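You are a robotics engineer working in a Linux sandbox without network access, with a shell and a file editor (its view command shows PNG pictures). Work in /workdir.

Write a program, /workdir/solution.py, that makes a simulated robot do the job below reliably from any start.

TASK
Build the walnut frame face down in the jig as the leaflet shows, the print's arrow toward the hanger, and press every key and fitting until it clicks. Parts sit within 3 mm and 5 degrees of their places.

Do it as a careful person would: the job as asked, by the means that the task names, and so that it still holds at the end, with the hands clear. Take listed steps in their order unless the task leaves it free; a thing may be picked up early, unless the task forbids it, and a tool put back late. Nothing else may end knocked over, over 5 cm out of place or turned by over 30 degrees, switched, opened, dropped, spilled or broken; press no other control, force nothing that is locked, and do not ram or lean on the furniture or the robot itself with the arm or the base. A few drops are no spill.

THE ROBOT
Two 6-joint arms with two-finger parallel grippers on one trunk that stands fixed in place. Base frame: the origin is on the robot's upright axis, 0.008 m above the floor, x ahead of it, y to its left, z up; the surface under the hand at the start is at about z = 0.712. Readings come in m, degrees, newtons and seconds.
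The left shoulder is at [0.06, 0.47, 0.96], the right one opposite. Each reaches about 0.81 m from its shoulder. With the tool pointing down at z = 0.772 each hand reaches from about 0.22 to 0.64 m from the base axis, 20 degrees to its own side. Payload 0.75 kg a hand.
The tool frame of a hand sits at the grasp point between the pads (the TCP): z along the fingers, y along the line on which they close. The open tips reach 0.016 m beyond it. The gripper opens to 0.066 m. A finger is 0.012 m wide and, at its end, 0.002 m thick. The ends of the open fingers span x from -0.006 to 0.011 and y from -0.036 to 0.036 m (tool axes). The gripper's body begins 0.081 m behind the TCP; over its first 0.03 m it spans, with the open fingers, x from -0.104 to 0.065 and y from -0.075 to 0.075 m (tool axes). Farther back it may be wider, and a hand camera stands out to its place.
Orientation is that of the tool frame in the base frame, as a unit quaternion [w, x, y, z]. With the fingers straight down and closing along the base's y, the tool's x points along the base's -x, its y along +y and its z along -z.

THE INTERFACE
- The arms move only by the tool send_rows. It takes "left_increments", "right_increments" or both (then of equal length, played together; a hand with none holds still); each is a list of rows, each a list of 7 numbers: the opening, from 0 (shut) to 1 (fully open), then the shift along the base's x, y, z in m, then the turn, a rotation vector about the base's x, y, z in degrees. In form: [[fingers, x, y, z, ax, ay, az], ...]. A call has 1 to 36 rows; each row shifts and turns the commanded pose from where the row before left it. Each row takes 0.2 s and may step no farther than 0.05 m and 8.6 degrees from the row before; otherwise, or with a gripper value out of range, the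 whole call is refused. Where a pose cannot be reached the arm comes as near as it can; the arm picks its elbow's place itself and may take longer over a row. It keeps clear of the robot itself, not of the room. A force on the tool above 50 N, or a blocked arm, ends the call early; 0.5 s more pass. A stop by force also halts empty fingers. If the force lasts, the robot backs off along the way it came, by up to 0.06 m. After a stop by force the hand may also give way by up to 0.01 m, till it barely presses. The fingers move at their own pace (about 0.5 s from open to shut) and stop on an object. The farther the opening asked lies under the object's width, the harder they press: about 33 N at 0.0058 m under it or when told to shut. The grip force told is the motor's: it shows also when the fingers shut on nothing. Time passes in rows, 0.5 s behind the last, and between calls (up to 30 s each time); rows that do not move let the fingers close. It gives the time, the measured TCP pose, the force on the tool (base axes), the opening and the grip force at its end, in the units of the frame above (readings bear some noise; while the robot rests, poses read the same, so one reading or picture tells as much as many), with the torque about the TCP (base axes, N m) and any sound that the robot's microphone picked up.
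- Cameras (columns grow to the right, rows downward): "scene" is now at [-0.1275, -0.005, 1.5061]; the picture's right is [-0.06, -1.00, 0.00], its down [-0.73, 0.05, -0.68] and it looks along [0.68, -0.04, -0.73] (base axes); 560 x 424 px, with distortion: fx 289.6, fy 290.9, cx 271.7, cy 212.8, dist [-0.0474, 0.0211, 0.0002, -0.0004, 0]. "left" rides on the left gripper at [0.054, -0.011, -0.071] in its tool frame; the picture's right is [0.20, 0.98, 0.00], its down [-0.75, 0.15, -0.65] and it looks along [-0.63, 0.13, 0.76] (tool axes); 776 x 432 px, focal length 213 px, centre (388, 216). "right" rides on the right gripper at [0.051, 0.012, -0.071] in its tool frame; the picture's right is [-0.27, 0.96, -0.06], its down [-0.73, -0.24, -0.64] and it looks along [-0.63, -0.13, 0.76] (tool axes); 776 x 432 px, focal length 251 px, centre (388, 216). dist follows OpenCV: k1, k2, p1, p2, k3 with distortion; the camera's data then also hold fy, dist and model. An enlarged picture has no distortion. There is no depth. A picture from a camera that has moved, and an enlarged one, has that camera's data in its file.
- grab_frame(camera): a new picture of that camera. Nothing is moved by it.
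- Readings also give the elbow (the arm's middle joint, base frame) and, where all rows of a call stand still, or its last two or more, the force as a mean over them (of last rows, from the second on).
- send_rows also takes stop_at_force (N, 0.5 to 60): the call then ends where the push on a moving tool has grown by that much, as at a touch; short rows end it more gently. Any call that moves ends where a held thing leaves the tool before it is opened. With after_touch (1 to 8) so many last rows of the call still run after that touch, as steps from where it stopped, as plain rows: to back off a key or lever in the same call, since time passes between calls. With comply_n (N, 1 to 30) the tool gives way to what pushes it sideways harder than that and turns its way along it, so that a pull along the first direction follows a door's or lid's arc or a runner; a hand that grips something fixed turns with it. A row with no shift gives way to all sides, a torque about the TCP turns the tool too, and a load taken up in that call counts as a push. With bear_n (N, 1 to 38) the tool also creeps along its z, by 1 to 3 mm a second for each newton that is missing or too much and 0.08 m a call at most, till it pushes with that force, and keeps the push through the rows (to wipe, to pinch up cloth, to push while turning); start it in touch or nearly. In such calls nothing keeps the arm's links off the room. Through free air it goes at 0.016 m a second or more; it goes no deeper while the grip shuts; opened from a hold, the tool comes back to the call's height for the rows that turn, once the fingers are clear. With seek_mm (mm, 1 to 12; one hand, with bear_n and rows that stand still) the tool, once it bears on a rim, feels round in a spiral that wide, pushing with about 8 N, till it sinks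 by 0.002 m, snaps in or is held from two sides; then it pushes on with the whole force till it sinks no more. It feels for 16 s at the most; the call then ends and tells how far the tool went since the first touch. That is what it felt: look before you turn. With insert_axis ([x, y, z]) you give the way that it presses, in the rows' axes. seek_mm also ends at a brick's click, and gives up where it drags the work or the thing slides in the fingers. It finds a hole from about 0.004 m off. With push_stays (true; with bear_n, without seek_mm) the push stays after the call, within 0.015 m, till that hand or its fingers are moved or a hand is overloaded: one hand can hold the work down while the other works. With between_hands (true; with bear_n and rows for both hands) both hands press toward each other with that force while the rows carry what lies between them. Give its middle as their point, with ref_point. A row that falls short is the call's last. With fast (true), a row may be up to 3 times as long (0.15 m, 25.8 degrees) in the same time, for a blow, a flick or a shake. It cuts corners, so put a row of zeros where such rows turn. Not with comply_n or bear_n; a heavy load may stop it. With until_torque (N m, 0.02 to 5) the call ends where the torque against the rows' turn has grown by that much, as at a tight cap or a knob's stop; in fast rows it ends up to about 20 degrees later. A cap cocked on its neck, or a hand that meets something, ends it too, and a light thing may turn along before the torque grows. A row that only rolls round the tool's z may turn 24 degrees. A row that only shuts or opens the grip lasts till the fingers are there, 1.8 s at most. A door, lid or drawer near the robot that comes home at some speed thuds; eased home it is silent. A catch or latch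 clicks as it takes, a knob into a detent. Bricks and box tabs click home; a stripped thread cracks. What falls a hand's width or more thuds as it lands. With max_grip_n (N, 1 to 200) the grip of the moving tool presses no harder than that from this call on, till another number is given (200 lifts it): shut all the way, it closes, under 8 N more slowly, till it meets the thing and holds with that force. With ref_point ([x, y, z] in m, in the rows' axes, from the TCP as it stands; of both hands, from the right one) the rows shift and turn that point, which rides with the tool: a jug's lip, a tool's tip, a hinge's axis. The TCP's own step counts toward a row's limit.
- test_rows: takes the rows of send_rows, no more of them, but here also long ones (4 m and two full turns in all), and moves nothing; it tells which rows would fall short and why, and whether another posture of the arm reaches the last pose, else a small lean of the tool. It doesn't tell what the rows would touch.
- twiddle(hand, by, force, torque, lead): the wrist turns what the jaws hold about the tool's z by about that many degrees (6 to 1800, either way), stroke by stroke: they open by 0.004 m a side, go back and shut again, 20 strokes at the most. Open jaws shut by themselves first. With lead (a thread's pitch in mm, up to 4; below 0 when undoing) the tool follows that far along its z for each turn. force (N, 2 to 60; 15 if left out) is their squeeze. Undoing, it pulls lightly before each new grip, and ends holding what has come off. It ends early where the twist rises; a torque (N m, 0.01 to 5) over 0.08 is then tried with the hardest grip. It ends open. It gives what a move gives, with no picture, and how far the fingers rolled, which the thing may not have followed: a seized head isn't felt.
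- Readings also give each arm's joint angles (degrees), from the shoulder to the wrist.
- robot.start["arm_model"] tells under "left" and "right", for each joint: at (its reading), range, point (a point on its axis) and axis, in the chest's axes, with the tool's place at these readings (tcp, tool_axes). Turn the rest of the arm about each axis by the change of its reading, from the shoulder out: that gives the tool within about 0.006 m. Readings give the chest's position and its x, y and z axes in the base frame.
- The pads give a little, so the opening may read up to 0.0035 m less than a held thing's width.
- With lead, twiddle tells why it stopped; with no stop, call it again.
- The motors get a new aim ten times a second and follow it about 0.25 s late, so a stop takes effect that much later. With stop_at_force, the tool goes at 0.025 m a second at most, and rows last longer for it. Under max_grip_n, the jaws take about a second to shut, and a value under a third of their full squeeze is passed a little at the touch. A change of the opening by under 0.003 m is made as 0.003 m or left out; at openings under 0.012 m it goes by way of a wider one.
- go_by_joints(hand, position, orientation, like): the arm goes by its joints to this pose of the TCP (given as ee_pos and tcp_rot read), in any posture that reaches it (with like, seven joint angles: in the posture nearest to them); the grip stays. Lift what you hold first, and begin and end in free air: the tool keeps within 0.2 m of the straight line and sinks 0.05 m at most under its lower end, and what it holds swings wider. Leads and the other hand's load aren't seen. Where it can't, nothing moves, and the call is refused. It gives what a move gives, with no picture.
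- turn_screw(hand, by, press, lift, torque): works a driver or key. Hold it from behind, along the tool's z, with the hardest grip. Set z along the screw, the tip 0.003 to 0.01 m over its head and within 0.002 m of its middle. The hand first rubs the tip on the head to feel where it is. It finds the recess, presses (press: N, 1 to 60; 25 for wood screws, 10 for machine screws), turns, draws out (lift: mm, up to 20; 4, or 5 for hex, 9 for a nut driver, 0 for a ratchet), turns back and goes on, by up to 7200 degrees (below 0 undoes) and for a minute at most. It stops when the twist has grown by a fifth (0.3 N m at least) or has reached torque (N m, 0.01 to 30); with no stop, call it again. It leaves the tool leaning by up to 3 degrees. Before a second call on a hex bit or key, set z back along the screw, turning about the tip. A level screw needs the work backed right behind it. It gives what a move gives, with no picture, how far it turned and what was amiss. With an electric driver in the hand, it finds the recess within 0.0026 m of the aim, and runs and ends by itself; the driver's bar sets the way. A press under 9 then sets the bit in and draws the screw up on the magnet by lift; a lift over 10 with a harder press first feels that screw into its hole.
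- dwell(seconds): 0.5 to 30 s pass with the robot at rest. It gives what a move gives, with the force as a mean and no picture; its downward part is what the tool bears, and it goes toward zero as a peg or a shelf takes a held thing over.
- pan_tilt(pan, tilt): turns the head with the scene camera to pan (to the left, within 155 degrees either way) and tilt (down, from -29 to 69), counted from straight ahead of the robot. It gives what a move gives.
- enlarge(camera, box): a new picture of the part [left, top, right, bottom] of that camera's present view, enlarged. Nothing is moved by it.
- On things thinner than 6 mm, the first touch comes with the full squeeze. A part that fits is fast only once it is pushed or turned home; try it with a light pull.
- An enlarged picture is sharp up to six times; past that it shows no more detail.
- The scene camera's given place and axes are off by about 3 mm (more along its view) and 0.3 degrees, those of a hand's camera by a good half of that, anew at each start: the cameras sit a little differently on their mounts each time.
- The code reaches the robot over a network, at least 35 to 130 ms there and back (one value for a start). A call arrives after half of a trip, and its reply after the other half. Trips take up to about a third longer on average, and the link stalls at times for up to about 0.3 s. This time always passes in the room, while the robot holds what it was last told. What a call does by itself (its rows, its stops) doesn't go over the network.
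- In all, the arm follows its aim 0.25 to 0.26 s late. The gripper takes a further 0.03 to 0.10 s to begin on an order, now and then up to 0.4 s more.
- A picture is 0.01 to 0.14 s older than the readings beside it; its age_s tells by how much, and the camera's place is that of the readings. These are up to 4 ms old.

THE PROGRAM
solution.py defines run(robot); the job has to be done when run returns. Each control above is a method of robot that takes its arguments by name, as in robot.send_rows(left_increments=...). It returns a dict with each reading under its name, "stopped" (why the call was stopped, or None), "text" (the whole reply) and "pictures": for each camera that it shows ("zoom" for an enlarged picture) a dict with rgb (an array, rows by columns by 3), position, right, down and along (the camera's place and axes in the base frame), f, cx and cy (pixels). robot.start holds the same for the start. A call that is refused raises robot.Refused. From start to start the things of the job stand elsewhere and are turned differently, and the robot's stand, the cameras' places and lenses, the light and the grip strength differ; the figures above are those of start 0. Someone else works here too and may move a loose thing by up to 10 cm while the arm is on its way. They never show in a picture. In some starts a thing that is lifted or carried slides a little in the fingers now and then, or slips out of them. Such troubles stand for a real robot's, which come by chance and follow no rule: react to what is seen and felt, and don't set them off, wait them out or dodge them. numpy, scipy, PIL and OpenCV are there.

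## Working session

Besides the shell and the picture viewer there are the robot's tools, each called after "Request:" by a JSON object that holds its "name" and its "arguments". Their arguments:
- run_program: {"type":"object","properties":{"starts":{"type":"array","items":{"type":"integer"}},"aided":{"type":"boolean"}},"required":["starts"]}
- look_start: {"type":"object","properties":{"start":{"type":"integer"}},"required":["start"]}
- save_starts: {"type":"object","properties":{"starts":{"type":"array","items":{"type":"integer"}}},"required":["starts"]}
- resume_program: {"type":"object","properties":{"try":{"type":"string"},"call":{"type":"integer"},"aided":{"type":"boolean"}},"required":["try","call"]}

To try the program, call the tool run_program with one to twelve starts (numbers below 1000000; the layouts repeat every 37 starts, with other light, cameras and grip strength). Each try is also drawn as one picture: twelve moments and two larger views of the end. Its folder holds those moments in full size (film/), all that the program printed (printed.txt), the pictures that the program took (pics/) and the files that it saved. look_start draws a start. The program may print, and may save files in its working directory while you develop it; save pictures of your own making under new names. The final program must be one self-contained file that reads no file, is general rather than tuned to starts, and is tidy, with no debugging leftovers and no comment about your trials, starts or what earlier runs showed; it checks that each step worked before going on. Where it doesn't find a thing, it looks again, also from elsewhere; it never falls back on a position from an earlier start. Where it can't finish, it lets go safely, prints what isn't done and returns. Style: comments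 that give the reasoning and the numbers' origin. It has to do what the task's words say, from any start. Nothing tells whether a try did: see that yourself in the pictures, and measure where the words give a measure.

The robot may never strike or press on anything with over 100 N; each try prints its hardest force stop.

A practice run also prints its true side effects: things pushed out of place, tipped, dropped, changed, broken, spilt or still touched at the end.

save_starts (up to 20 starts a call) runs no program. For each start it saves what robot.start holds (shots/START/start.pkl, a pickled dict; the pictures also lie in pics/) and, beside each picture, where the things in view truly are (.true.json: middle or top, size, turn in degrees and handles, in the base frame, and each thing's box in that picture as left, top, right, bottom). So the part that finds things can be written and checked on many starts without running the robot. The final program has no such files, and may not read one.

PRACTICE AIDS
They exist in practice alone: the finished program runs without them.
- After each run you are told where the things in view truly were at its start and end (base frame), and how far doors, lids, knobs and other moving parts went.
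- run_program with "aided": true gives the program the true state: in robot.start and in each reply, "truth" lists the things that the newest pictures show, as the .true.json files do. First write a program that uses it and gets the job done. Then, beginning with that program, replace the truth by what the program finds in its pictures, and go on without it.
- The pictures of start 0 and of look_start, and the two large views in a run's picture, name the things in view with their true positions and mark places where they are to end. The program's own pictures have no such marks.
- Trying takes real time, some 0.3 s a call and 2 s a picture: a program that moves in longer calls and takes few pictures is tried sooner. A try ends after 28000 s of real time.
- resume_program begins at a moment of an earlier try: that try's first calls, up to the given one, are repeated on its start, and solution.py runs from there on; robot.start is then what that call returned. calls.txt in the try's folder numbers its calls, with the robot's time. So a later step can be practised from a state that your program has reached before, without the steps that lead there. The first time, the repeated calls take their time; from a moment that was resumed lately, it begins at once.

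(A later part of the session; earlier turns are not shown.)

```bash
cd /workdir && cat src/80_job.py | head -520
```

```text
# ---------------------------------------------------------------------------------------------
# The job.
# ---------------------------------------------------------------------------------------------

class Worker:
    def __init__(self, robot):
        self.link, self.bench = Link(robot), Bench()
        self.arms = self.left, self.right = [Arm(self.link, self.bench, side) for side in ("left", "right")]
        self.lens = robot.start["pictures"]["scene"]
        self.frame = {}         # the mouldings in the jig, by the number of their side
        self.mounted = []       # all parts that are in their places
        self.chosen = self.source = None    # the part in work, and where it was last taken from
        self.astray = None      # a part that was lost, and the arm that lost it
        self.sheet_way = ()     # the stances planned for the sheet in work
        self.eye = None         # the true pose of the head's camera

    def overview(self):
        """The whole bench from the head, in eight enlarged tiles, with both arms out of the way."""
        for arm in self.arms:
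            arm.park()
        lens = self.lens
        centre, half = np.array([lens["cx"], lens["cy"]]), lens["f"] * np.array([0.2, 0.15])
        middles = [centre + lens["f"] * np.array([u, v]) for v in (-0.12, 0.14) for u in (-0.51, -0.17, 0.17, 0.51)]
        return stitched([self.link.picture("scene", np.r_[m - half, m + half]) for m in middles])

    def prepare(self):
        self.link.call("pan_tilt", pan=0, tilt=52)
        self.lens = self.link.picture("scene")
        view = self.overview()
        self.bench.survey(view)
        Calibration(self.bench, self.arms).run()
        fit([view], self.bench.bodies, self.bench.of("jig", "rack", "long", "short"), [([view], spread(15, 15, 0.3, 0.3))], (25, 10, 3))
        self.eye = view.T
        self.review()
        # Parts that the head can't see are looked for now, so that nothing is set down on them.
        for kind, count in LOOSE.items():
            while len(self.bench.of(kind)) < count and self.search(kind):
                pass

    def review(self):
        """Look over the bench anew, and follow the loose parts that someone has moved."""
        bench, view = self.bench, self.overview()
        view.T = self.eye
        for kind in LOOSE:
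            bodies, known = bench.bodies, [b for b in bench.of(kind) if b not in self.mounted]
            bench.bodies = [b for b in bodies if b not in known]
            seen = bench.seek(view, kind, len(known)) if known else []
            bench.bodies = bodies
            while seen:
                old, new = min(itertools.product(known, seen), key=lambda pair: norm(pair[0].middle - pair[1].middle))
                if 0.01 < norm(old.middle - new.middle) < 0.12:
                    note("MOVED", kind, old.middle / MM, new.middle / MM)
                    old.T = new.T
                known.remove(old)
                seen.remove(new)

    # ----- finding and taking a part

    def hold_up(self, arm, view, things, doubt=spread(1.2, 1.2, 0.3, 0.3), reaches=(8, 4, 3)):
        """Fit things, given with their doubts, and with them the tool's true pose, which the arm takes over."""
        views = view if isinstance(view, list) else [view]
        bodies = self.bench.bodies + arm.riders()
        groups = [(list(key) if isinstance(key, tuple) else [key], leeway) for key, leeway in things.items()]
        found = fit(views, bodies, sum((group for group, _ in groups), [self.bench.jig]), [(views, doubt)] + groups, reaches)
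        arm.trim = views[0].T @ inv(arm.chain.tool(arm.joints))
        return found

    def spot(self, arm, part):
        """Look at a part from close by; returns whether it lies about where it was thought to."""
        large = part.kind in ("long", "short")
        view = arm.look() if large else arm.look(part.middle, part.shape.radius + 0.012)
        before = part.T
        match = self.bench.settle(view, part, 8 * MM, arm.riders(), (0, 20, -20) if part.kind == "key" else (0,), spread(4, 0, 0, 8))
        if match < ENOUGH - 0.04:
            part.T = before
            return False
        self.hold_up(arm, view, {part: spread(3, 0, 0, 3)})
        if part.kind == "hanger" and part.T[2, 2] > 0.9 and roughness(view, part, 1) > roughness(view, part, -1):
            part.T = part.T @ turn(EZ * math.pi)
        return True

    def find_again(self, part, arm):
        """Find a part that is not where it was: by this hand's camera, or else by the others."""
        if part in self.bench.bodies:
            self.bench.bodies.remove(part)
        view = arm.look_sharply()
        self.hold_up(arm, view, {})
        found = self.bench.seek(view, part.kind, 1, arm.riders(), fallen=True) or self.search(part.kind, fallen=True)
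        snap(view, self.bench.bodies + arm.riders(), found); note("AGAIN", [(f.middle / MM, tilt_of(f.T) / DEG) for f in found])
        if not found:
            raise Trouble(f"a {part.kind} is no longer where it was")
        part.T, part.hand = found[0].T, None
        self.bench.bodies[self.bench.bodies.index(found[0])] = part

    def search(self, kind, fallen=False):
        """Find one more part of this kind: from the head, or else from the hands, first where the head can't see."""
        bench, view = self.bench, self.overview()
        view.T = self.eye
        found = bench.seek(view, kind, 1, (), fallen)
        x, y = np.meshgrid(np.arange(-0.23, 0.27, 0.012), np.arange(-0.46, 0.5, 0.012))
        grid = apply(bench.jig.T, np.c_[x.ravel(), y.ravel(), np.full(x.size, -0.01)])
        bare = np.min([b.distance(grid) for b in bench.bodies], 0) > 0.012
        bare &= np.min([norm(grid[:, :2] - arm.shoulder[:2]) for arm in self.arms], 0) < 0.73
        bare &= (x.ravel() < 0.12) | (np.abs(apply(inv(bench.of("leaflet")[0].T), grid)[:, 1]) > 0.22)

        def shows(view, riders=(), limit=9):
            uv = view.project(grid)
            some = np.flatnonzero(view.inside(uv, 20) & (norm(grid - view.camera[:3, 3]) < limit))
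            seen = np.zeros(len(grid), np.uint8)
            seen[some] = view.cast([*bench.bodies, bench.deck, *riders], uv[some])[0] == 9
            return bare & (cv2.erode((seen | ~bare).reshape(x.shape), np.ones((2, 2))).ravel() > 0)

        wanted, vantages = np.where(shows(view), 0.03, 1.0), []
        for arm, azimuth, lean, roll in itertools.product(() if found else self.arms, range(0, 61, 12), (10, 35), (-135, -90, 90, 135)):
            heading = -arm.sign * azimuth
            over = (arm.shoulder + rot(EZ * heading * DEG) @ EX * (0.3 + lean / 90)) * (1, 1, 0) + EZ * (bench.table + 0.19)
            T = arm.within_reach(pose(tool_axes(heading, lean, roll), over))
            if arm.room(arm.reach(T)) > 0.025:
                vantages.append((shows(View(arm.lens, T, arm.mount, arm.side), arm.riders(), 0.42), arm, T))
        for _ in range(0 if found else 6):
            seen, arm, T = max(vantages, key=lambda vantage: vantage[0] @ wanted)
            wanted[seen] *= 0.01
            self.other(arm).park()
            arm.travel(T, WIDEST)
            view = arm.look_sharply()
            fit([view], bench.bodies + arm.riders(), bench.of("jig", "rack"), [([view], spread(3, 3, 0.5, 0.5))], (15, 6, 3))
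            found = bench.seek(view, kind, 1, arm.riders(), fallen)
            snap(view, bench.bodies + arm.riders(), bench.bodies)
            if found:
                break
        note("found", kind, [f.middle / MM for f in found])
        return found

    def take(self, part, how):
        """Close the fingers on the part; returns False if it turns out to lie otherwise than planned."""
        part.T = how.place
        arm, relative = how.arm, inv(part.T) @ how.T
        self.other(arm).park()
        over = apply(part.T, part.shape.corners)[:, 2].max() - apply(how.T, TIP)[2]
        arm.travel(arm.within_reach(shift(EZ * (over + 0.022)) @ how.T), how.span + 0.012 + 2.5 * how.play)
        if not self.spot(arm, part):
            self.find_again(part, arm)
            return False
        if part.kind in ROUND and abs(part.T[2, 2]) > 0.9:
            part.T[:3, :3] = how.place[:3, :3]
        if abs(difference(part.T, how.place)[5]) > 15 * DEG:
            return False
        arm.opening = how.span + 2 * how.play
        goal = part.T @ relative
        arm.straight(shift(EZ * (over + 8 * MM)) @ goal)
        miss = arm.lower_to(goal, tries=3)
        if norm(miss[:2]) > 3.5 * MM or miss[2] < -3 * MM:
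            raise Trouble(f"the fingers did not get around the {part.kind}")
        width = arm.grip(0)
        fits = -4 * MM < width - how.grasp.width < 2 * MM
        if fits or (part.kind == "key" and 4 * MM < width < 0.018):     # a key that has caught by its corners is moved on
            # The fingers have centred and squared the part between them.
            inside, pinch = inv(arm.pose) @ part.T, apply(how.grasp.T, TIP)
            up, across = unit(inside[:3, 2] * (1, 0, 1)), how.grasp.T[:3, 1]
            R = np.c_[cross(EY, up), EY, up] @ np.c_[cross(across, EZ), across, EZ].T
            self.bench.bodies.remove(part)
            part.T, part.hand, arm.held = pose(R, apply(inside, pinch) * (1, 0, 1) - R @ pinch), arm.side, part
            self.source = arm.pose @ part.T
        if not fits:
            raise Trouble(f"the fingers closed to {width / MM:.0f} mm on the {part.kind}")
        return True

    def other(self, arm):
        return self.right if arm is self.left else self.left

    def let_go(self, arm, play=4 * MM):
        part = arm.held
        part.T, part.hand, arm.held = arm.pose @ part.T, None, None
        self.bench.bodies.append(part)
        arm.grip(arm.width + 3 * MM + 2 * play)

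    def carry(self, arm, place, height):
        """Bring the load to this height above place."""
        arm.travel(arm.within_reach(shift(height * EZ) @ place @ inv(arm.held.T)))

    def check_hold(self, arm, view, place):
        """Find how the load sits, where it may have slid or turned between the pads by more than a fit can follow.
        Returns whether it is seen there, and can still be brought to place."""
        part, bodies, tries = arm.held, self.bench.bodies + arm.riders(), []
        planned, pixels = part.T, view.f / norm(TIP - arm.mount[:3, 3])

        def fitted(T):
            part.T = T
            share, count = [fit([view], bodies, [part], [([part], IN_HAND)], (max(8, pixels * 2 * MM), 4, 3))[part] for _ in range(2)][1]
            return share * count / (count + 3), part.T

        best = fitted(planned)
        for x, z, tilt in itertools.product((-8, -4, 0, 4, 8), range(-12, 10, 3), range(-30, 31, 10)) if best[0] < 0.75 else ():
            part.T = shift(TIP + np.array([x, 0, z]) * MM) @ turn(EY * tilt * DEG) @ shift(-TIP) @ planned
            tries.append((slide(view, [Edges(view, part, bodies, 6)], pixels * MM, max(1, round(pixels * 0.7 * MM)))[1], part.T))
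        for _, T in sorted(tries, key=lambda t: -t[0])[:8]:
            match, T = fitted(T)
            best = max(best, (match - 0.08, T), key=lambda b: b[0])
        match, part.T = best
        off = difference(part.T @ inv(planned) @ shift(TIP), shift(TIP))
        note("  hold", round(match, 2), len(tries), tw(off))
        if match < 0.4 or norm(off[3:]) > 12 * DEG:
            return False
        return bool((norm(off[:3]) < 2.5 * MM and norm(off[3:]) < 5 * DEG) or as_held(arm, [(0, place)]))

    def set_down(self, arm, place):
        part = arm.held
        self.carry(arm, place, 0.015)
        self.check_hold(arm, arm.look(), place)
        arm.straight(place @ inv(part.T), -2 * EZ, 0.008)
        if arm.miss(place @ inv(part.T), TIP)[2] < -9 * MM:
            raise Trouble(f"something lies where the {part.kind} was to be set down")
        self.let_go(arm)
        part.T = shift((part.T - place)[:3, 3] * (1, 1, 0)) @ place

    def plan_leg(self, part, places):
        """The next leg of the part's way. Sheets that leave the hand no room are first slid along their slots."""
        bench, standing = self.bench, [s for s in self.bench.of(*SHEETS) if s not in self.mounted]
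        best, slid, poses = next_leg(self.arms, part, places), None, [s.T for s in standing]
        if part.kind == "key" and standing and (best[0] == math.inf or best[1].cramp > 1):
            # At 50 mm aside, a sheet's middle is still 25 mm inside the rack.
            for (goals, extra), aside in itertools.product(((places, 3), (free_spots(bench, part), 40)), bench.mm(-50, 50, 0)):
                for sheet in standing:
                    sheet.T = bench.sheet_in_slot(sheet.kind, aside).T
                leg = next_leg(self.arms, part, goals) if best[0] > extra else best
                if leg[0] + extra < best[0]:
                    best, slid = (leg[0] + extra, *leg[1:3], leg[3] and goals is places), aside
            for sheet, T in zip(standing, poses):
                sheet.T = T
        if best[0] == math.inf:
            raise Trouble(f"no hand can bring the {part.kind} to its place")
        for sheet in standing if slid is not None else ():
            self.slide_sheet(sheet, slid)
        return best[1:]

    def fetch(self, part, places):
        """Take the part in a grasp in which it can be put at one of its places; returns the arm and that pose."""
        for _ in range(7):
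            taking, leaving, arrives = self.plan_leg(part, places)
            if self.take(part, taking):
                if arrives:
                    return taking.arm, leaving.place
                self.set_down(taking.arm, leaving.place)
        raise Trouble(f"the {part.kind} could not be taken the right way")

    # ----- step 2: the mouldings

    def lay_moulding(self, side):
        """The stops leave it about 1 mm all round, less than the arm can aim for, so it is rubbed into place."""
        bench, seat, part = self.bench, self.bench.sides()[side], self.choose("short" if side % 2 else "long")
        edge = shift(bench.mm(0, DIM["width"], 0))
        # Where the arms are too short for the far one, it is set down rolled back, or short of its place.
        places = [(angle / 4 + short / 5, seat @ edge @ shift(short * MM * EY) @ turn(-EX * angle * DEG) @ inv(edge))
                  for angle in (0, 8, 16) for short in (0, 10, 20)]
        arm, place = self.fetch(part, places if side == 0 else places[:1])
        # A long one comes down inside its place, clear of the stops; a short one outside, clear of the long ones.
        along, aside = seat[:3, 0], seat[:3, 1] * (4 * MM if part.kind == "long" else -2.5 * MM)
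        self.carry(arm, shift(aside) @ place, bench.mm(DIM["stop_z" if part.kind == "long" else "height"]) + 0.012)
        view = arm.look()
        if not self.check_hold(arm, view, place):
            raise Trouble("a moulding has shifted in the fingers")
        self.hold_up(arm, view, {part: IN_HAND, **{m: spread(0.7, 0, 0, 0.3) for m in self.frame.values()}})
< truncated lines 265-275 >
...ook(), {part: IN_HAND, **{m: spread(0.7, 0, 0, 0.3) for m in self.frame.values()}})
            ends = apply(inv(place) @ arm.pose @ part.T, [part.shape.high * (1, 0, 0), part.shape.high * (-1, 0, 0)])
            note("ends", ends[:, 2] / MM, tw(arm.miss(place @ inv(part.T), point)), arm.reading("force"))
            if ends[:, 2].max() < 6 * MM:
                break
        else:
            raise Trouble("a moulding did not go down between the stops")
        goal = place @ inv(part.T)
        arm.straight(shift(-0.4 * aside * (part.kind == "long")) @ goal, -EZ)
        note("final", tw(arm.miss(goal, point)), arm.reading("force"))
        self.let_go(arm)
        part.T = seat @ shift(EY * (apply(inv(seat) @ part.T, edge[:3, 3]) - edge[:3, 3])[1])
        for pushes_left in (3, 2, 1, 0):
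            arm.rise(0.05)
            view = arm.look()
            bench.settle(view, part, 0.02, arm.riders(), (0, 3, -3, 6, -6), spread(4, 0, 0, 2))
            self.hold_up(arm, view, {part: spread(2.5, 0, 0, 1.2), **{m: spread(0.7, 0, 0, 0.3) for m in self.frame.values()}})
            inward = apply(inv(seat) @ part.T, [part.shape.high * (k, 0, 0) for k in (1, -1)])[:, 1]
            note("inward", inward / MM)
            if part.kind == "short" or inward.max() < 1.5 * MM or not pushes_left:
                break
            # Pushed at its middle, it goes out until both its ends are at the stops.
            arm = self.shove(part, *(apply(seat @ edge, (0, y, 2 * MM)) for y in (inward.mean(), -3 * MM)))
            part.T = seat
        off = difference(part.T, seat)
        note("LAID", tw(off))
        if norm(off[:2]) > 3.5 * MM or abs(off[5]) > 2 * DEG:
            raise Trouble(f"a moulding lies {norm(off[:2]) / MM:.0f} mm and {abs(off[5]) / DEG:.0f} degrees off its place")
        self.frame[side] = part
        self.mounted.append(part)

    # ----- steps 3, 8 and 9: keys and fittings

    def close_look(self, arm, part, seat):
        """Measure a part against its seat; returns the part's pose in the seat's frame. One that was let go has to be in it."""
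        things = {body: spread(0.7, 0.2 * (body.kind == "backing"), 0, 0.3) for body in seat.bodies}
        views = [arm.look(), arm.look(apply(seat.T, EZ * (seat.depth + 5 * MM)), part.shape.radius + 0.015)]
        match = self.hold_up(arm, views, {part: IN_HAND if part.hand else spread(1, 3, 3, 2), **things})[part][0]
        there = inv(seat.T) @ (arm.pose @ part.T if part.hand else part.T)
        if not part.hand and (match < (0.66 if part.kind == "key" else 0.45) or norm(there[:2, 3]) > 3 * MM):
            self.astray = part, arm
            self.mounted.remove(part)
            raise Trouble(f"the {part.kind} did not stay in its seat")
        return there

    def insert(self, seat):
        """Start a key in its socket, or a fitting on its studs, and let it drop."""
        part, started = self.choose(seat.kind), shift(EZ * (seat.depth - 3 * MM))
        # Where the hand lacks room or reach, the seat's clearance lets the part start at a slant.
        slants = [(0, 0)] + list(itertools.product((6, 11), range(0, 360, 90)))
        arm, place = self.fetch(part, [(angle, seat.T @ started @ turn(rot(EZ * way * DEG) @ EX * angle * DEG)) for angle, way in slants])
        started = inv(seat.T) @ place
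        self.carry(arm, place, 0.015)
        if not self.check_hold(arm, arm.look(apply(arm.pose, TIP), part.shape.radius + 0.02), place):
            raise Trouble(f"the {part.kind} has shifted in the fingers")
        self.link.seat = seat
        self.close_look(arm, part, seat)
        arm.lower_to(shift(6 * MM * EZ) @ seat.T @ started @ inv(part.T), part.T[:3, 3], MM)
        self.close_look(arm, part, seat)
        # The height is measured to about 2 mm, so a part that seems barely in is rubbed round once more.
        for swing, deep in zip((0, 1.5, 2.5, 3.5, 2, 3, 4.5), (4.5, 3, 2.5, 2, 2, 2, 2)):
            goal, point = seat.T @ started @ inv(part.T), part.T[:3, 3]
            if swing:
                miss = arm.miss(goal, point)[:3]
                ring = [rot(EZ * k * 60 * DEG) @ unit(miss * (1, 1, 0)) * swing * MM for k in range(7)]
                arm.rub([miss + offset for offset in ring] + [miss], 3, point)
            else:
                arm.straight(goal, -0.5 * EZ, 0.003)
            there = self.close_look(arm, part, seat)
            note("  IN", swing, tw(difference(there, started)), arm.reading("force"))
            if there[2, 3] < seat.depth - deep * MM:
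                break
        else:
            raise Trouble(f"the {part.kind} did not go into its seat")
        self.let_go(arm)
        arm.rise(0.02)
        part.T = seat.T @ flat(0, 0, 2 * MM, yaw_of(started))
        seat.part = part
        self.mounted.append(part)
        there = self.close_look(arm, part, seat)
        note("  DROPPED", tw(difference(there, flat(0, 0, 0, yaw_of(started)))))

    def press_stance(self, spot, part, stroke=0 * EX):
        """The arm and the tool's pose that put a corner of the shut fingertips on a spot, leaning no more than needed,
        and from which the arm can go on by the stroke."""
        options = []
        for arm, lean, aside, roll in itertools.product(self.arms, (12, 22, 30, 37, 43, 48, 52), (0, 15, -15, 30, -30), (0, 20, -20)):
            out = spot - arm.shoulder
            R = tool_axes(math.atan2(out[1], out[0]) / DEG + aside, lean, roll)
            T = pose(R, spot - R @ CORNER)
            q = arm.reach(T)
            if q is not None and arm.reach(shift(stroke) @ T) is not None:
                # A hard push puts the shoulder's command 6 degrees beyond where it stands.
                options.append(((lean + abs(aside) + abs(roll)) / 20 + max(0, (q[1] - arm.chain.high[1]) / DEG + 9), arm, T, q))
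        for _, arm, T, q in sorted(options, key=lambda option: option[0]):
            if self.bench.room([hand_at(shift(3 * MM * EZ) @ T, 0)], [part]) > MM and arm.forearm_room(arm.chain.links(q)[1]) > 5 * MM:
                return arm, T
        raise Trouble(f"no fingertip can get at the {part.kind}")

    def shove(self, part, start, end):
        """Push a part with the shut fingertips, so that the point of its side at start comes to end; returns the arm."""
        way = unit(end - start)
        arm, T = self.press_stance(start - 0.016 * way, part, end - start + 0.016 * way)
        # The tips are 10 mm wide, and it is their foremost end that touches.
        lead = max(0, T[:3, 0] @ way * -0.01) + 1.5 * MM
        self.other(arm).park()
        arm.travel(arm.within_reach(shift(0.03 * EZ) @ T), 0)
        self.hold_up(arm, arm.look(), {})
        arm.lower_to(T, CORNER, 3 * MM)
        arm.through([shift(end - start + (0.016 - lead - back) * way) @ T for back in (0, 8 * MM)])
        return arm

    def press(self, seat):
        """Press a part home, harder and harder, until it clicks."""
        if seat.part not in self.mounted:
            self.insert(seat)
        self.link.seat, part, top = seat, seat.part, seat.part.shape.high * EZ
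        arm, T = self.press_stance(apply(part.T, top), part)
        self.other(arm).park()
        arm.travel(arm.within_reach(shift(0.018 * EZ) @ T), 0.03)
        self.close_look(arm, part, seat)
        arm.grip(0)
        T[:3, 3] = apply(part.T, top) - T[:3, :3] @ CORNER
        arm.lower_to(shift(4 * MM * EZ) @ T, CORNER)
        # A fit takes up to 32 N. The reading has the joints' friction in it too, and the robot stops at 50.
        for force in (3, 10, 17, 23, 27, 31, 35):
            arm.straight(T if force == 3 else shift(-2 * MM * EZ) @ arm.pose, -force * EZ)
            note("  PRESS", force, tw(arm.miss(T, CORNER)), arm.reading("force"))
            if (seat in self.link.clicked and force > 3) or arm.reading("force")[2] > 43:
                break
        arm.rise(0.02)
        arm.grip(0.03)
        there = self.close_look(arm, part, seat)
        note("  HOME", there[:3, 3] / MM, tilt_of(there) / DEG)
        if seat not in self.link.clicked:
            raise Trouble(f"the {part.kind} did not click")
        part.T = seat.T @ flat(0, 0, 0, yaw_of(there))

    # ----- steps 4 to 7: the sheets

    def rebate(self, sheet):
        """Where a sheet lies when it is in: midway between the mouldings, on the sheets before it."""
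        bench, sides = self.bench, self.bench.sides()
        moved = sum((m.T - sides[k])[:3, 3] @ sides[k][:3, 1] * sides[k][:3, 1] for k, m in self.frame.items()) / 2
        yaw = np.mean([yaw_of(inv(sides[k]) @ m.T) for k, m in self.frame.items()])
        below = sum(make_shape(kind, bench.scale).high[2] for kind in SHEETS[:SHEETS.index(sheet.kind)])
        return shift(moved) @ bench.jig.T @ flat(0, 0, bench.mm(DIM["ledge"]) + below, yaw)

    def rim(self, sheet):
        """How far the mouldings' tops stand above the sheet's bed."""
        return self.frame[0].T[2, 3] + self.bench.mm(DIM["height"]) - self.rebate(sheet)[2, 3]

    def head_view(self, things):
        """The jig and these things from the head, enlarged, with the camera's pose set right by the jig and the frame."""
        bench = self.bench
        outline = View(self.lens).project(np.concatenate([apply(b.T, b.shape.corners) for b in (*things, bench.jig)]))
        view = View(self.link.picture("scene", np.r_[outline.min(0) - 4, outline.max(0) + 4]), self.eye)
        bodies = bench.bodies + things + [hand_at(arm.pose, arm.width) for arm in self.arms]
        fit([view], bodies, [bench.jig, *self.frame.values()], [([view], spread(3, 3, 0.2, 0.2))], (8, 3))
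        return view, bodies

    def watch(self, arm):
        """Measure by the head's camera how the sheet sits in the hand, whose own camera sees it only edge on."""
        sheet = arm.held
        there = sheet.at(arm.pose @ sheet.T)
        view, bodies = self.head_view([there])
        # It can slide along the pads and turn about the pinch.
        pinch = Body("pinch", None, arm.pose @ shift(TIP))
        free = np.kron(np.eye(2), pinch.T[:3, :3]) @ np.diag([3 * MM, 0.3 * MM, 3 * MM, 0.7 * DEG, 3 * DEG, 0.5 * DEG])
        before = sheet.T
        match = fit([view], bodies, [there], [([pinch, there], free)], (14, 6, 3))[there]
        sheet.T = inv(arm.pose) @ there.T
        note("  watch", match, tw(difference(sheet.T, before))); snap(view, bodies, [there, bench.jig])
        return match[0]

    def grip_sheet(self, sheet, how):
        """Take hold of a sheet in the rack."""
        arm, bench = how.arm, self.bench
        self.other(arm).park()
        arm.travel(arm.within_reach(shift(0.03 * EZ) @ how.T), 0.032)
        before = bench.rack.T
        self.hold_up(arm, arm.look(), {(bench.rack, *(s for s in bench.of(*SHEETS) if s not in self.mounted)): spread(2, 0.5, 0, 0.5)})
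        # The slot lets the top edge move 6 mm either way before the sheet jams; a leaning pinch draws it toward the robot.
        arm.lower_to(bench.rack.T @ shift(2 * MM * EX) @ inv(before) @ how.T)
        self.pinch(arm, sheet, bench.rack.T @ inv(before) @ how.place)
        bench.bodies.remove(sheet)

    def slide_sheet(self, sheet, aside):
        """Slide a sheet along its slot to so far aside of the rack's middle, and lean it back again."""
        bench, now = self.bench, (inv(self.bench.rack.T) @ sheet.T)[1, 3]
        tops = sheet_grasps(bench, 1)
        plan = best_pair(*(stances([self.right], tops, sheet, bench.hanging(sheet.kind, y)) for y in (now, aside)))
        if not plan[1:]:
            raise Trouble(f"the {sheet.kind} is in the way and can't be slid aside")
        arm = plan[1].arm
        self.grip_sheet(sheet, plan[1])
        arm.through([shift(bench.rack.T[:3, 0] * 3 * MM) @ plan[2].T @ inv(plan[1].T) @ arm.pose])
        self.let_go(arm, 0.012)
        sheet.T = bench.sheet_in_slot(sheet.kind, (inv(bench.rack.T) @ sheet.T)[1, 3]).T
        arm.rise(0.03)

    def pinch(self, arm, sheet, place):
        """Shut the fingers on a sheet, which is at place and comes to lie flat between them."""
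        width = arm.grip(0)
        note("  pinch", width / MM, arm.reading("finger_force"))
        if not 0.4 * MM < width < 6 * MM + BITE * MM * abs(arm.pose[:3, 2] @ place[:3, 2]):       # a leaning pinch stays wider
            arm.grip(0.03)
            raise Trouble(f"the fingers closed to {width / MM:.1f} mm on the {sheet.kind}")
        inside = inv(arm.pose @ shift(TIP)) @ place
        inside = turn(cross(inside[:3, 2], EY * np.sign(inside[1, 2]))) @ inside
        inside[1, 3] = -inside[1, 2] * self.bench.mm(DIM["sheet_z"]) / 2
        sheet.T, sheet.hand, arm.held = shift(TIP) @ inside, arm.side, sheet

    def plan_sheet(self, sheet, place):
        """The stances on a sheet's way. It is laid by the edge that will be the near one, but comes from the rack by
        its top edge. So the print and the backing, whose top goes to the far side, are passed to the other hand."""
        bench, tops = self.bench, sheet_grasps(self.bench, 1)
        takes = stances(self.arms, tops, sheet, bench.hanging(sheet.kind, (inv(bench.rack.T) @ sheet.T)[1, 3]))
        takes = {key: [s for s in options if s.arm.reach(shift(1.5 * LIFT[-1]) @ s.T) is not None] for key, options in takes.items()}

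        def laying(arms, grasps, place):
            """The wrist needs room to roll on as the sheet is let down, which it has with the camera on the arm's side."""
            return {key: [s for s in options if s.T[1, 0] * s.arm.sign > 0] for key, options in stances(arms, grasps, sheet, [(0, place)]).items()}

        if sheet.kind in ("pane", "mount"):
            plan = best_pair(takes, laying(self.arms, tops, place @ turn(EZ * math.pi)))
            if plan[1:]:
                return plan[1:]
        bottoms, plans = sheet_grasps(bench, -1), []
        leaves = laying([self.left], bottoms, place)
        for x, roll in itertools.product((0.36, 0.42), range(0, 360, 45)):
            meeting = [(0, flat(x, 0, bench.table + 0.19, -90 * DEG) @ turn(EX * roll * DEG))]
            if abs(meeting[0][1][:3, 2] @ self.eye[:3, 2]) > 0.5:
                first = best_pair({k: s for k, s in takes.items() if k[0] is self.right}, stances([self.right], tops, sheet, meeting))
                plans.append((first, best_pair(stances([self.left], bottoms, sheet, meeting), leaves)))
        first, second = min(plans, key=lambda plan: plan[0][0] + plan[1][0])
        if not (first[1:] and second[1:]):
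            raise Trouble(f"no way was found to bring the {sheet.kind} to the frame")
        return first[1:] + second[1:]

    def fetch_sheet(self, sheet, place):
        """Get the sheet into the hand that will lay it, from wherever an earlier try has left it; returns the stance to lay it."""
        if not sheet.hand:
            self.sheet_way = self.plan_sheet(sheet, place)
            note("plan", *[(s.grasp.label, round(s.cost, 1), round(tilt_of(s.T) / DEG)) for s in self.sheet_way])
            arm = self.sheet_way[0].arm
```

```bash
cd /workdir && sed -n 262,277p src/80_job.py; echo ......; sed -n 520,764p src/80_job.py
```

```text
        if not self.check_hold(arm, view, place):
            raise Trouble("a moulding has shifted in the fingers")
        self.hold_up(arm, view, {part: IN_HAND, **{m: spread(0.7, 0, 0, 0.3) for m in self.frame.values()}})
        arm.lower_to(shift(aside + EZ * (bench.mm(DIM["stop_z"]) + 4 * MM)) @ place @ inv(part.T), tries=0)
        if part.kind == "short":
            arm.straight(shift(EZ * bench.mm(DIM["stop_z"] - 2)) @ place @ inv(part.T), -EZ)
        for swing in (0, 3, 4.5, 6):
            goal, point = place @ inv(part.T), apply(part.T, bench.mm(0, 15, 0))
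            if swing:
                miss = arm.miss(goal, point)[:3] + (0.5 * aside if part.kind == "long" else seat[:3, 1] * swing * 0.3 * MM)
                arm.rub([miss + along * k * swing * MM for k in (0.5, 1, 0, -1, 0)], 3, point)
            if arm.miss(goal, point)[2] > -bench.mm(DIM["stop_z"] - 2.5) or (part.kind == "long" and not swing):
                arm.straight(shift(0.5 * aside * (part.kind == "long")) @ goal, -2 * EZ, 0.008)
            self.hold_up(arm, arm.look(), {part: IN_HAND, **{m: spread(0.7, 0, 0, 0.3) for m in self.frame.values()}})
            ends = apply(inv(place) @ arm.pose @ part.T, [part.shape.high * (1, 0, 0), part.shape.high * (-1, 0, 0)])
            note("ends", ends[:, 2] / MM, tw(arm.miss(place @ inv(part.T), point)), arm.reading("force"))
......
            arm = self.sheet_way[0].arm
            self.grip_sheet(sheet, self.sheet_way[0])
            arm.through([shift(step) @ arm.pose for step in LIFT])
            note("  lifted", arm.reading("force"))
        if sheet.hand != self.sheet_way[-1].arm.side:
            giving, taking = self.sheet_way[1:3]
            self.left.park()
            self.right.travel(giving.T)
            self.left.travel(taking.T @ shift(-0.05 * EZ), 0.04)
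            self.watch(self.right)
            there = self.right.pose @ sheet.T
            self.left.straight(there @ taking.grasp.T)
            self.left.lower_to(there @ taking.grasp.T)
            self.pinch(self.left, sheet, there)
            self.right.held = None
            self.right.grip(0.04)
            self.right.straight(self.right.pose @ shift(-0.06 * EZ))
        self.other(self.sheet_way[-1].arm).park()
        return self.sheet_way[-1]

    def lay_sheet(self, sheet):
        """Set the sheet's far edge into the rebate and let the near one down. A finger can't be drawn out from
        under it without dragging it along, so it is first rested on the near stud, and then pushed in."""
        if sheet in self.mounted:       # an earlier try has left it on the frame, and bedding it does the rest
            return
        bench, half = self.bench, self.bench.mm(DIM["sheet_x"])
        slope = shift(half * EX) @ turn(EY * 30 * DEG) @ shift(-half * EX)
        how = self.fetch_sheet(sheet, self.rebate(sheet) @ slope)
        arm, sloping, frame = how.arm, inv(self.rebate(sheet)) @ how.place, {tuple(self.frame.values()): spread(0.7, 0, 0, 0.3)}

        def goal(x, y, z):
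            return self.rebate(sheet) @ shift(np.array([x, y, z]) * MM) @ sloping @ inv(sheet.T)

        rim = self.rim(sheet) / MM
        short = -bench.mm(15) / MM      # brings its near edge 4 mm past the stud
        arm.travel(goal(short, 0, rim + 16))
        self.hold_up(arm, arm.look(), frame)
        self.watch(arm)
        edge = apply(sheet.T @ inv(sloping), half * EX)
        arm.lower_to(goal(short, 0, rim + 5), edge, MM)
        arm.through([goal(short, y, z) for y, z in ((0, -1), (2.5, -1.5), (-2.5, -2), (0, -1.5))])
        note("  edge", tw(arm.miss(goal(short, 0, 0), edge)), arm.reading("force")); self.watch(arm)
        self.let_go(arm, WIDEST)
        how.T, sheet.T = arm.pose, self.rebate(sheet) @ flat(0, 0, 0, yaw_of(sloping))
        self.mounted.append(sheet)
        # The lower fingertip comes down on the moulding and turns steep, so that the sheet's edge slides off it.
        # Should the edge still cling, it is left behind where the tip dips down outside the moulding.
        lower, outside = TIP - np.sign(arm.pose[2, 1]) * EY * arm.width / 2, -bench.mm(DIM["top"]) / MM - 3
        arm.through([self.by_the_lip(sheet, -5, 9, lower, 12), self.by_the_lip(sheet, -6, 0, lower)])
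        note("  down", tw(arm.miss(self.by_the_lip(sheet, -6, 0, lower), lower)), arm.reading("force"), tilt_of(arm.pose) / DEG); snap(arm.look(), [], [])
        # The upper fingertip has to stay above the sheet, which lies up to 11 mm high.
        dip = np.clip(15 - abs(self.by_the_lip(sheet, outside - 20, -5, lower)[2, 1]) * arm.width / MM, -10, 0)
        way = (outside, 0), (outside - 2, dip), (outside - 20, dip), (outside - 22, 12)
        arm.through([self.by_the_lip(sheet, x, z, lower) for x, z in way])
        self.push_in(sheet)

    def by_the_lip(self, sheet, x, z, point=TIP, steeper=30):
        """The laying hand's pose with a point of its fingertips so many mm from the near moulding's inner top edge.
        It is steeper than it held the sheet, by as nearly so many degrees as its reach and the deck allow."""
        arm, lip = self.sheet_way[-1].arm, self.rebate(sheet) @ shift((-self.bench.mm(DIM["sheet_x"]) - MM, 0, self.rim(sheet)))
        held = inv(lip) @ self.sheet_way[-1].T @ shift(TIP)
        for angle in sorted(range(0, 61, 3), key=lambda angle: abs(angle - steeper)):
            T = lip @ pose(rot(EY * angle * DEG) @ held[:3, :3], (x * MM, held[1, 3], z * MM)) @ shift(-point)
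            q = arm.reach(T)
            if q is not None and arm.deck_room(q) > 3 * MM and arm.reach(shift(0.015 * EX) @ T) is not None:
                return T
        raise Trouble(f"the {arm.side} hand can't get at the {sheet.kind}'s near edge")

    def push_in(self, sheet):
        """Push the sheet off the near moulding with the shut fingers. They begin low and far out, and rise at the
        moulding: that lifts the mount's border over the stud, if the stud has got into its window."""
        arm, outside = self.sheet_way[-1].arm, -self.bench.mm(DIM["top"]) / MM - 3
        above = self.by_the_lip(sheet, outside - 22, 25)
        if norm(arm.miss(above, TIP)[:3]) > 0.05 or arm.width < 0.03:
            self.other(arm).park()
            arm.travel(above, 0)
        arm.grip(0)
        arm.straight(above)
        way = (outside - 22, -5), (outside, -5), (outside + 1, 7), (-16, 0), (-8, -0.5), (3, -0.5)
        arm.through([self.by_the_lip(sheet, x, z) for x, z in way])
        note("  pushed", tw(arm.miss(self.by_the_lip(sheet, 3, -0.5), TIP)), arm.reading("force")); snap(arm.look(), [], [])
        arm.through([self.by_the_lip(sheet, -4, 3), self.by_the_lip(sheet, -12, 20)])

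    def feel(self, sheet, x, y):
        """Set a fingertip on the sheet, so many mm from its middle; returns the arm and how much too high it lies."""
        spot = apply(self.rebate(sheet), self.bench.mm(x, y, 0) + sheet.shape.solids[0].high * EZ)
        arm, T = self.press_stance(spot, sheet)
        self.other(arm).park()
        arm.travel(arm.within_reach(shift(0.025 * EZ) @ T), 0)
        for height in (5 * MM, -MM):        # in two steps, so as not to lean on a sheet that lies high
            if arm.miss(T, CORNER)[2] > -7.5 * MM or height > 0:
                arm.straight(shift(height * EZ) @ T, -2 * EZ, 0.006)
        self.hold_up(arm, arm.look(), {tuple(self.frame.values()): spread(0.5, 0, 0, 0.2)})
        note("  feel", x, y, tw(arm.miss(T, CORNER)), arm.reading("force"))
        return arm, -arm.miss(T, CORNER)[2]

    def seen_in_place(self, sheet):
        """Whether the head's camera sees the sheet's edges where they belong."""
        for arm in self.arms:
            arm.park()
        (view, bodies), seat = self.head_view([]), sheet.T
        share = fit([view], bodies, [sheet], [([sheet], spread(2, 0, 0, 1))], (8, 4, 3))[sheet][0]
        off, sheet.T = difference(sheet.T, seat), seat
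        note("  seen", share, tw(off)); snap(view, bodies, [sheet])
        return share > 0.6 and norm(off[:2]) < 3 * MM

    def bed_sheet(self, sheet):
        """A sheet that has caught on the rim stands nearly as high as that at one of two opposite corners. It is then
        pushed once more, or rubbed round with a fingertip, until it drops in. A touch is good to about 1 mm, but
        may go through the window of a mount that lies askew, so the mount is looked at first."""
        rim = self.rim(sheet)
        for swing in (3, 5, 8, 0):
            proud = math.inf
            if sheet.kind != "mount" or self.seen_in_place(sheet):
                proud = max(self.feel(sheet, x, y)[1] for x, y in ((-48, -40), (46, 62)))
            if proud < MM + 0.35 * rim:
                return
            if swing and proud > rim + 2 * MM:
                self.push_in(sheet)
            if swing:
                arm, _ = self.feel(sheet, -50 if sheet.kind == "mount" else -10, 20 * (sheet.kind == "mount"))
                arm.rub([rot(EZ * k * 45 * DEG) @ EX * swing * MM for k in range(9)] + [0 * EX], 3, CORNER)
        raise Trouble(f"the {sheet.kind} does not lie flat in the frame")

    # ----- the whole job

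    def choose(self, kind):
        """The loose part of this kind that lies farthest left: places are filled from left to right."""
        loose = [b for b in self.bench.of(kind) if b not in self.mounted] or self.search(kind)
        if not loose:
            raise Trouble(f"a {kind} was not found")
        if self.chosen not in loose:        # a second try goes on with the same part
            self.chosen = max(loose, key=lambda part: part.middle[1])
        return self.chosen

    def steps(self):
        """The leaflet's steps, each as its name, a method and what that works on."""
        bench = self.bench

        def from_left(seats):
            return sorted(seats, key=lambda seat: -seat.T[1, 3])

        for side, name in ((0, "far"), (2, "near"), (3, "right"), (1, "left")):
            yield f"laying the {name} moulding", self.lay_moulding, side
        # A key that is pressed fixes its corner as it stands, so all four go in first.
        sockets = from_left(key_seat(bench, self.frame[k], self.frame[(k + 1) % 4]) for k in range(4))
        yield from (("setting the keys in", self.insert, seat) for seat in sockets)
        yield from (("pressing the keys", self.press, seat) for seat in sockets[::-1])
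        for sheet in bench.of(*SHEETS):
            yield f"laying the {sheet.kind}", self.lay_sheet, sheet
            yield f"bedding the {sheet.kind}", self.bed_sheet, sheet
        for seat in from_left(button_seat(bench, m) for m in self.frame.values()) + backing_seats(bench, *bench.of("backing")):
            yield f"setting the {seat.kind}s on", self.insert, seat
            yield f"pressing the {seat.kind}s", self.press, seat

    def attempt(self, method, *things):
        """Try a step up to six times, and put things in order between the tries."""
        for number in range(6):
            try:
                if number:
                    self.recover()
                return method(*things)
            except Trouble as trouble:
                note("TROUBLE", trouble)
                last = trouble
        raise last

    def recover(self):
        """Free the hands, find what was lost, and look whether anything else has moved."""
        for arm in self.arms:
            self.free_hand(arm)
        if self.astray:
            (part, arm), self.astray = self.astray, None
            self.find_again(part, arm)
        if self.eye is not None:
            self.review()

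    def free_hand(self, arm):
        part = arm.held
        lost = part and arm.grip(0) < 0.6 * MM
        if lost:
            note("LOST", part.kind, arm.pose[:3, 3] / MM); snap(arm.look(), [], []); truth(None, self, [{"long": "long m", "short": "short m"}.get(part.kind, part.kind)])
        if part and part.kind in SHEETS:
            slot = self.bench.sheet_in_slot(part.kind, (inv(self.bench.rack.T) @ arm.pose @ part.T)[1, 3]).T
            away = norm((arm.pose @ part.T - slot)[:3, 3])
            if lost or away < 0.012:        # else the next try goes on with it
                self.let_go(arm, 0.012)
                part.T = slot
        elif lost:
            self.let_go(arm, WIDEST)
            self.bench.bodies.remove(part)
            self.astray = part, arm
        elif part:
            arm.rise(0.03)
            spots = [(cost + drop, shift(drop * MM * EZ) @ T) for cost, T in free_spots(self.bench, part) for drop in (0, 3, 6)]
            how = as_held(arm, spots)
            self.other(arm).park()
            self.set_down(arm, how.place if how else self.source)
        if arm.room(arm.joints) < 0.02:
            arm.rise(0.03)


def roughness(view, hanger, side):
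    """How much the colour varies along one edge of the hanger's bar: its teeth make it rough."""
    scale = hanger.shape.high[2] / DIM["boss_z"]
    x, y = np.meshgrid(np.arange(-8, 8, 0.25), side * (DIM["bar_w"] - np.array([0.8, 1.3, 1.8])))
    looks = opponent(view.sample(view.project(apply(hanger.T, np.dstack([x, y, np.full_like(x, DIM["bar_hi"])]) * scale))))
    note("  rough", side, norm(looks[:, 8:] - looks[:, :-8]).mean())
    return norm(looks[:, 8:] - looks[:, :-8]).mean()        # half a tooth apart


class Seat:
    """Where a part belongs, given on each of the bodies that hold it, and how far it slides to get there."""

    def __init__(self, kind, depth, places):
        self.kind, self.depth, self.places, self.bodies = kind, depth, places, list(places)

    @property
    def T(self):
        poses = [body.T @ place for body, place in self.places.items()]
        return nudged(poses[0], difference(poses[-1], poses[0]) / 2)


def key_seat(bench, first, second):
    """The socket in the mitre between two mouldings that follow each other."""
    c = DIM["notch_at"] / 2 ** 0.5
    places = {m: flat(*bench.mm(end * (DIM[m.kind] / 2 - c), c, DIM["height"] - DIM["key_z"]), end * 45 * DEG)
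              for m, end in ((first, 1), (second, -1))}
    return Seat("key", bench.mm(DIM["key_z"]), places)


def button_seat(bench, moulding):
    return Seat("button", bench.mm(DIM["stud_z"]), {moulding: shift(bench.mm(0, DIM["stud_at"], DIM["height"]))})


def backing_seats(bench, backing):
    """The two buffers, and the hanger with its teeth toward the middle of the frame."""
    places = [("buffer", DIM["buffer_x"], side * DIM["buffer_y"]) for side in (1, -1)] + [("hanger", DIM["hanger_x"], 0)]
    return [Seat(kind, bench.mm(6), {backing: flat(*bench.mm(x, y, DIM["sheet_z"]), -90 * DEG)}) for kind, x, y in places]


# The way out of a slot, leaning back a little, since a rising hand lags toward the robot.
LIFT = np.array([(2.5, 0, 4), (3, 0, 12), (4, 0, 26)]) * MM
# How a part may have moved between the fingers: along the tool's x and z, and about its y.
IN_HAND = np.diag([1.5 * MM, 0.3 * MM, 1.5 * MM, 1 * DEG, 2 * DEG, 0.7 * DEG])
```

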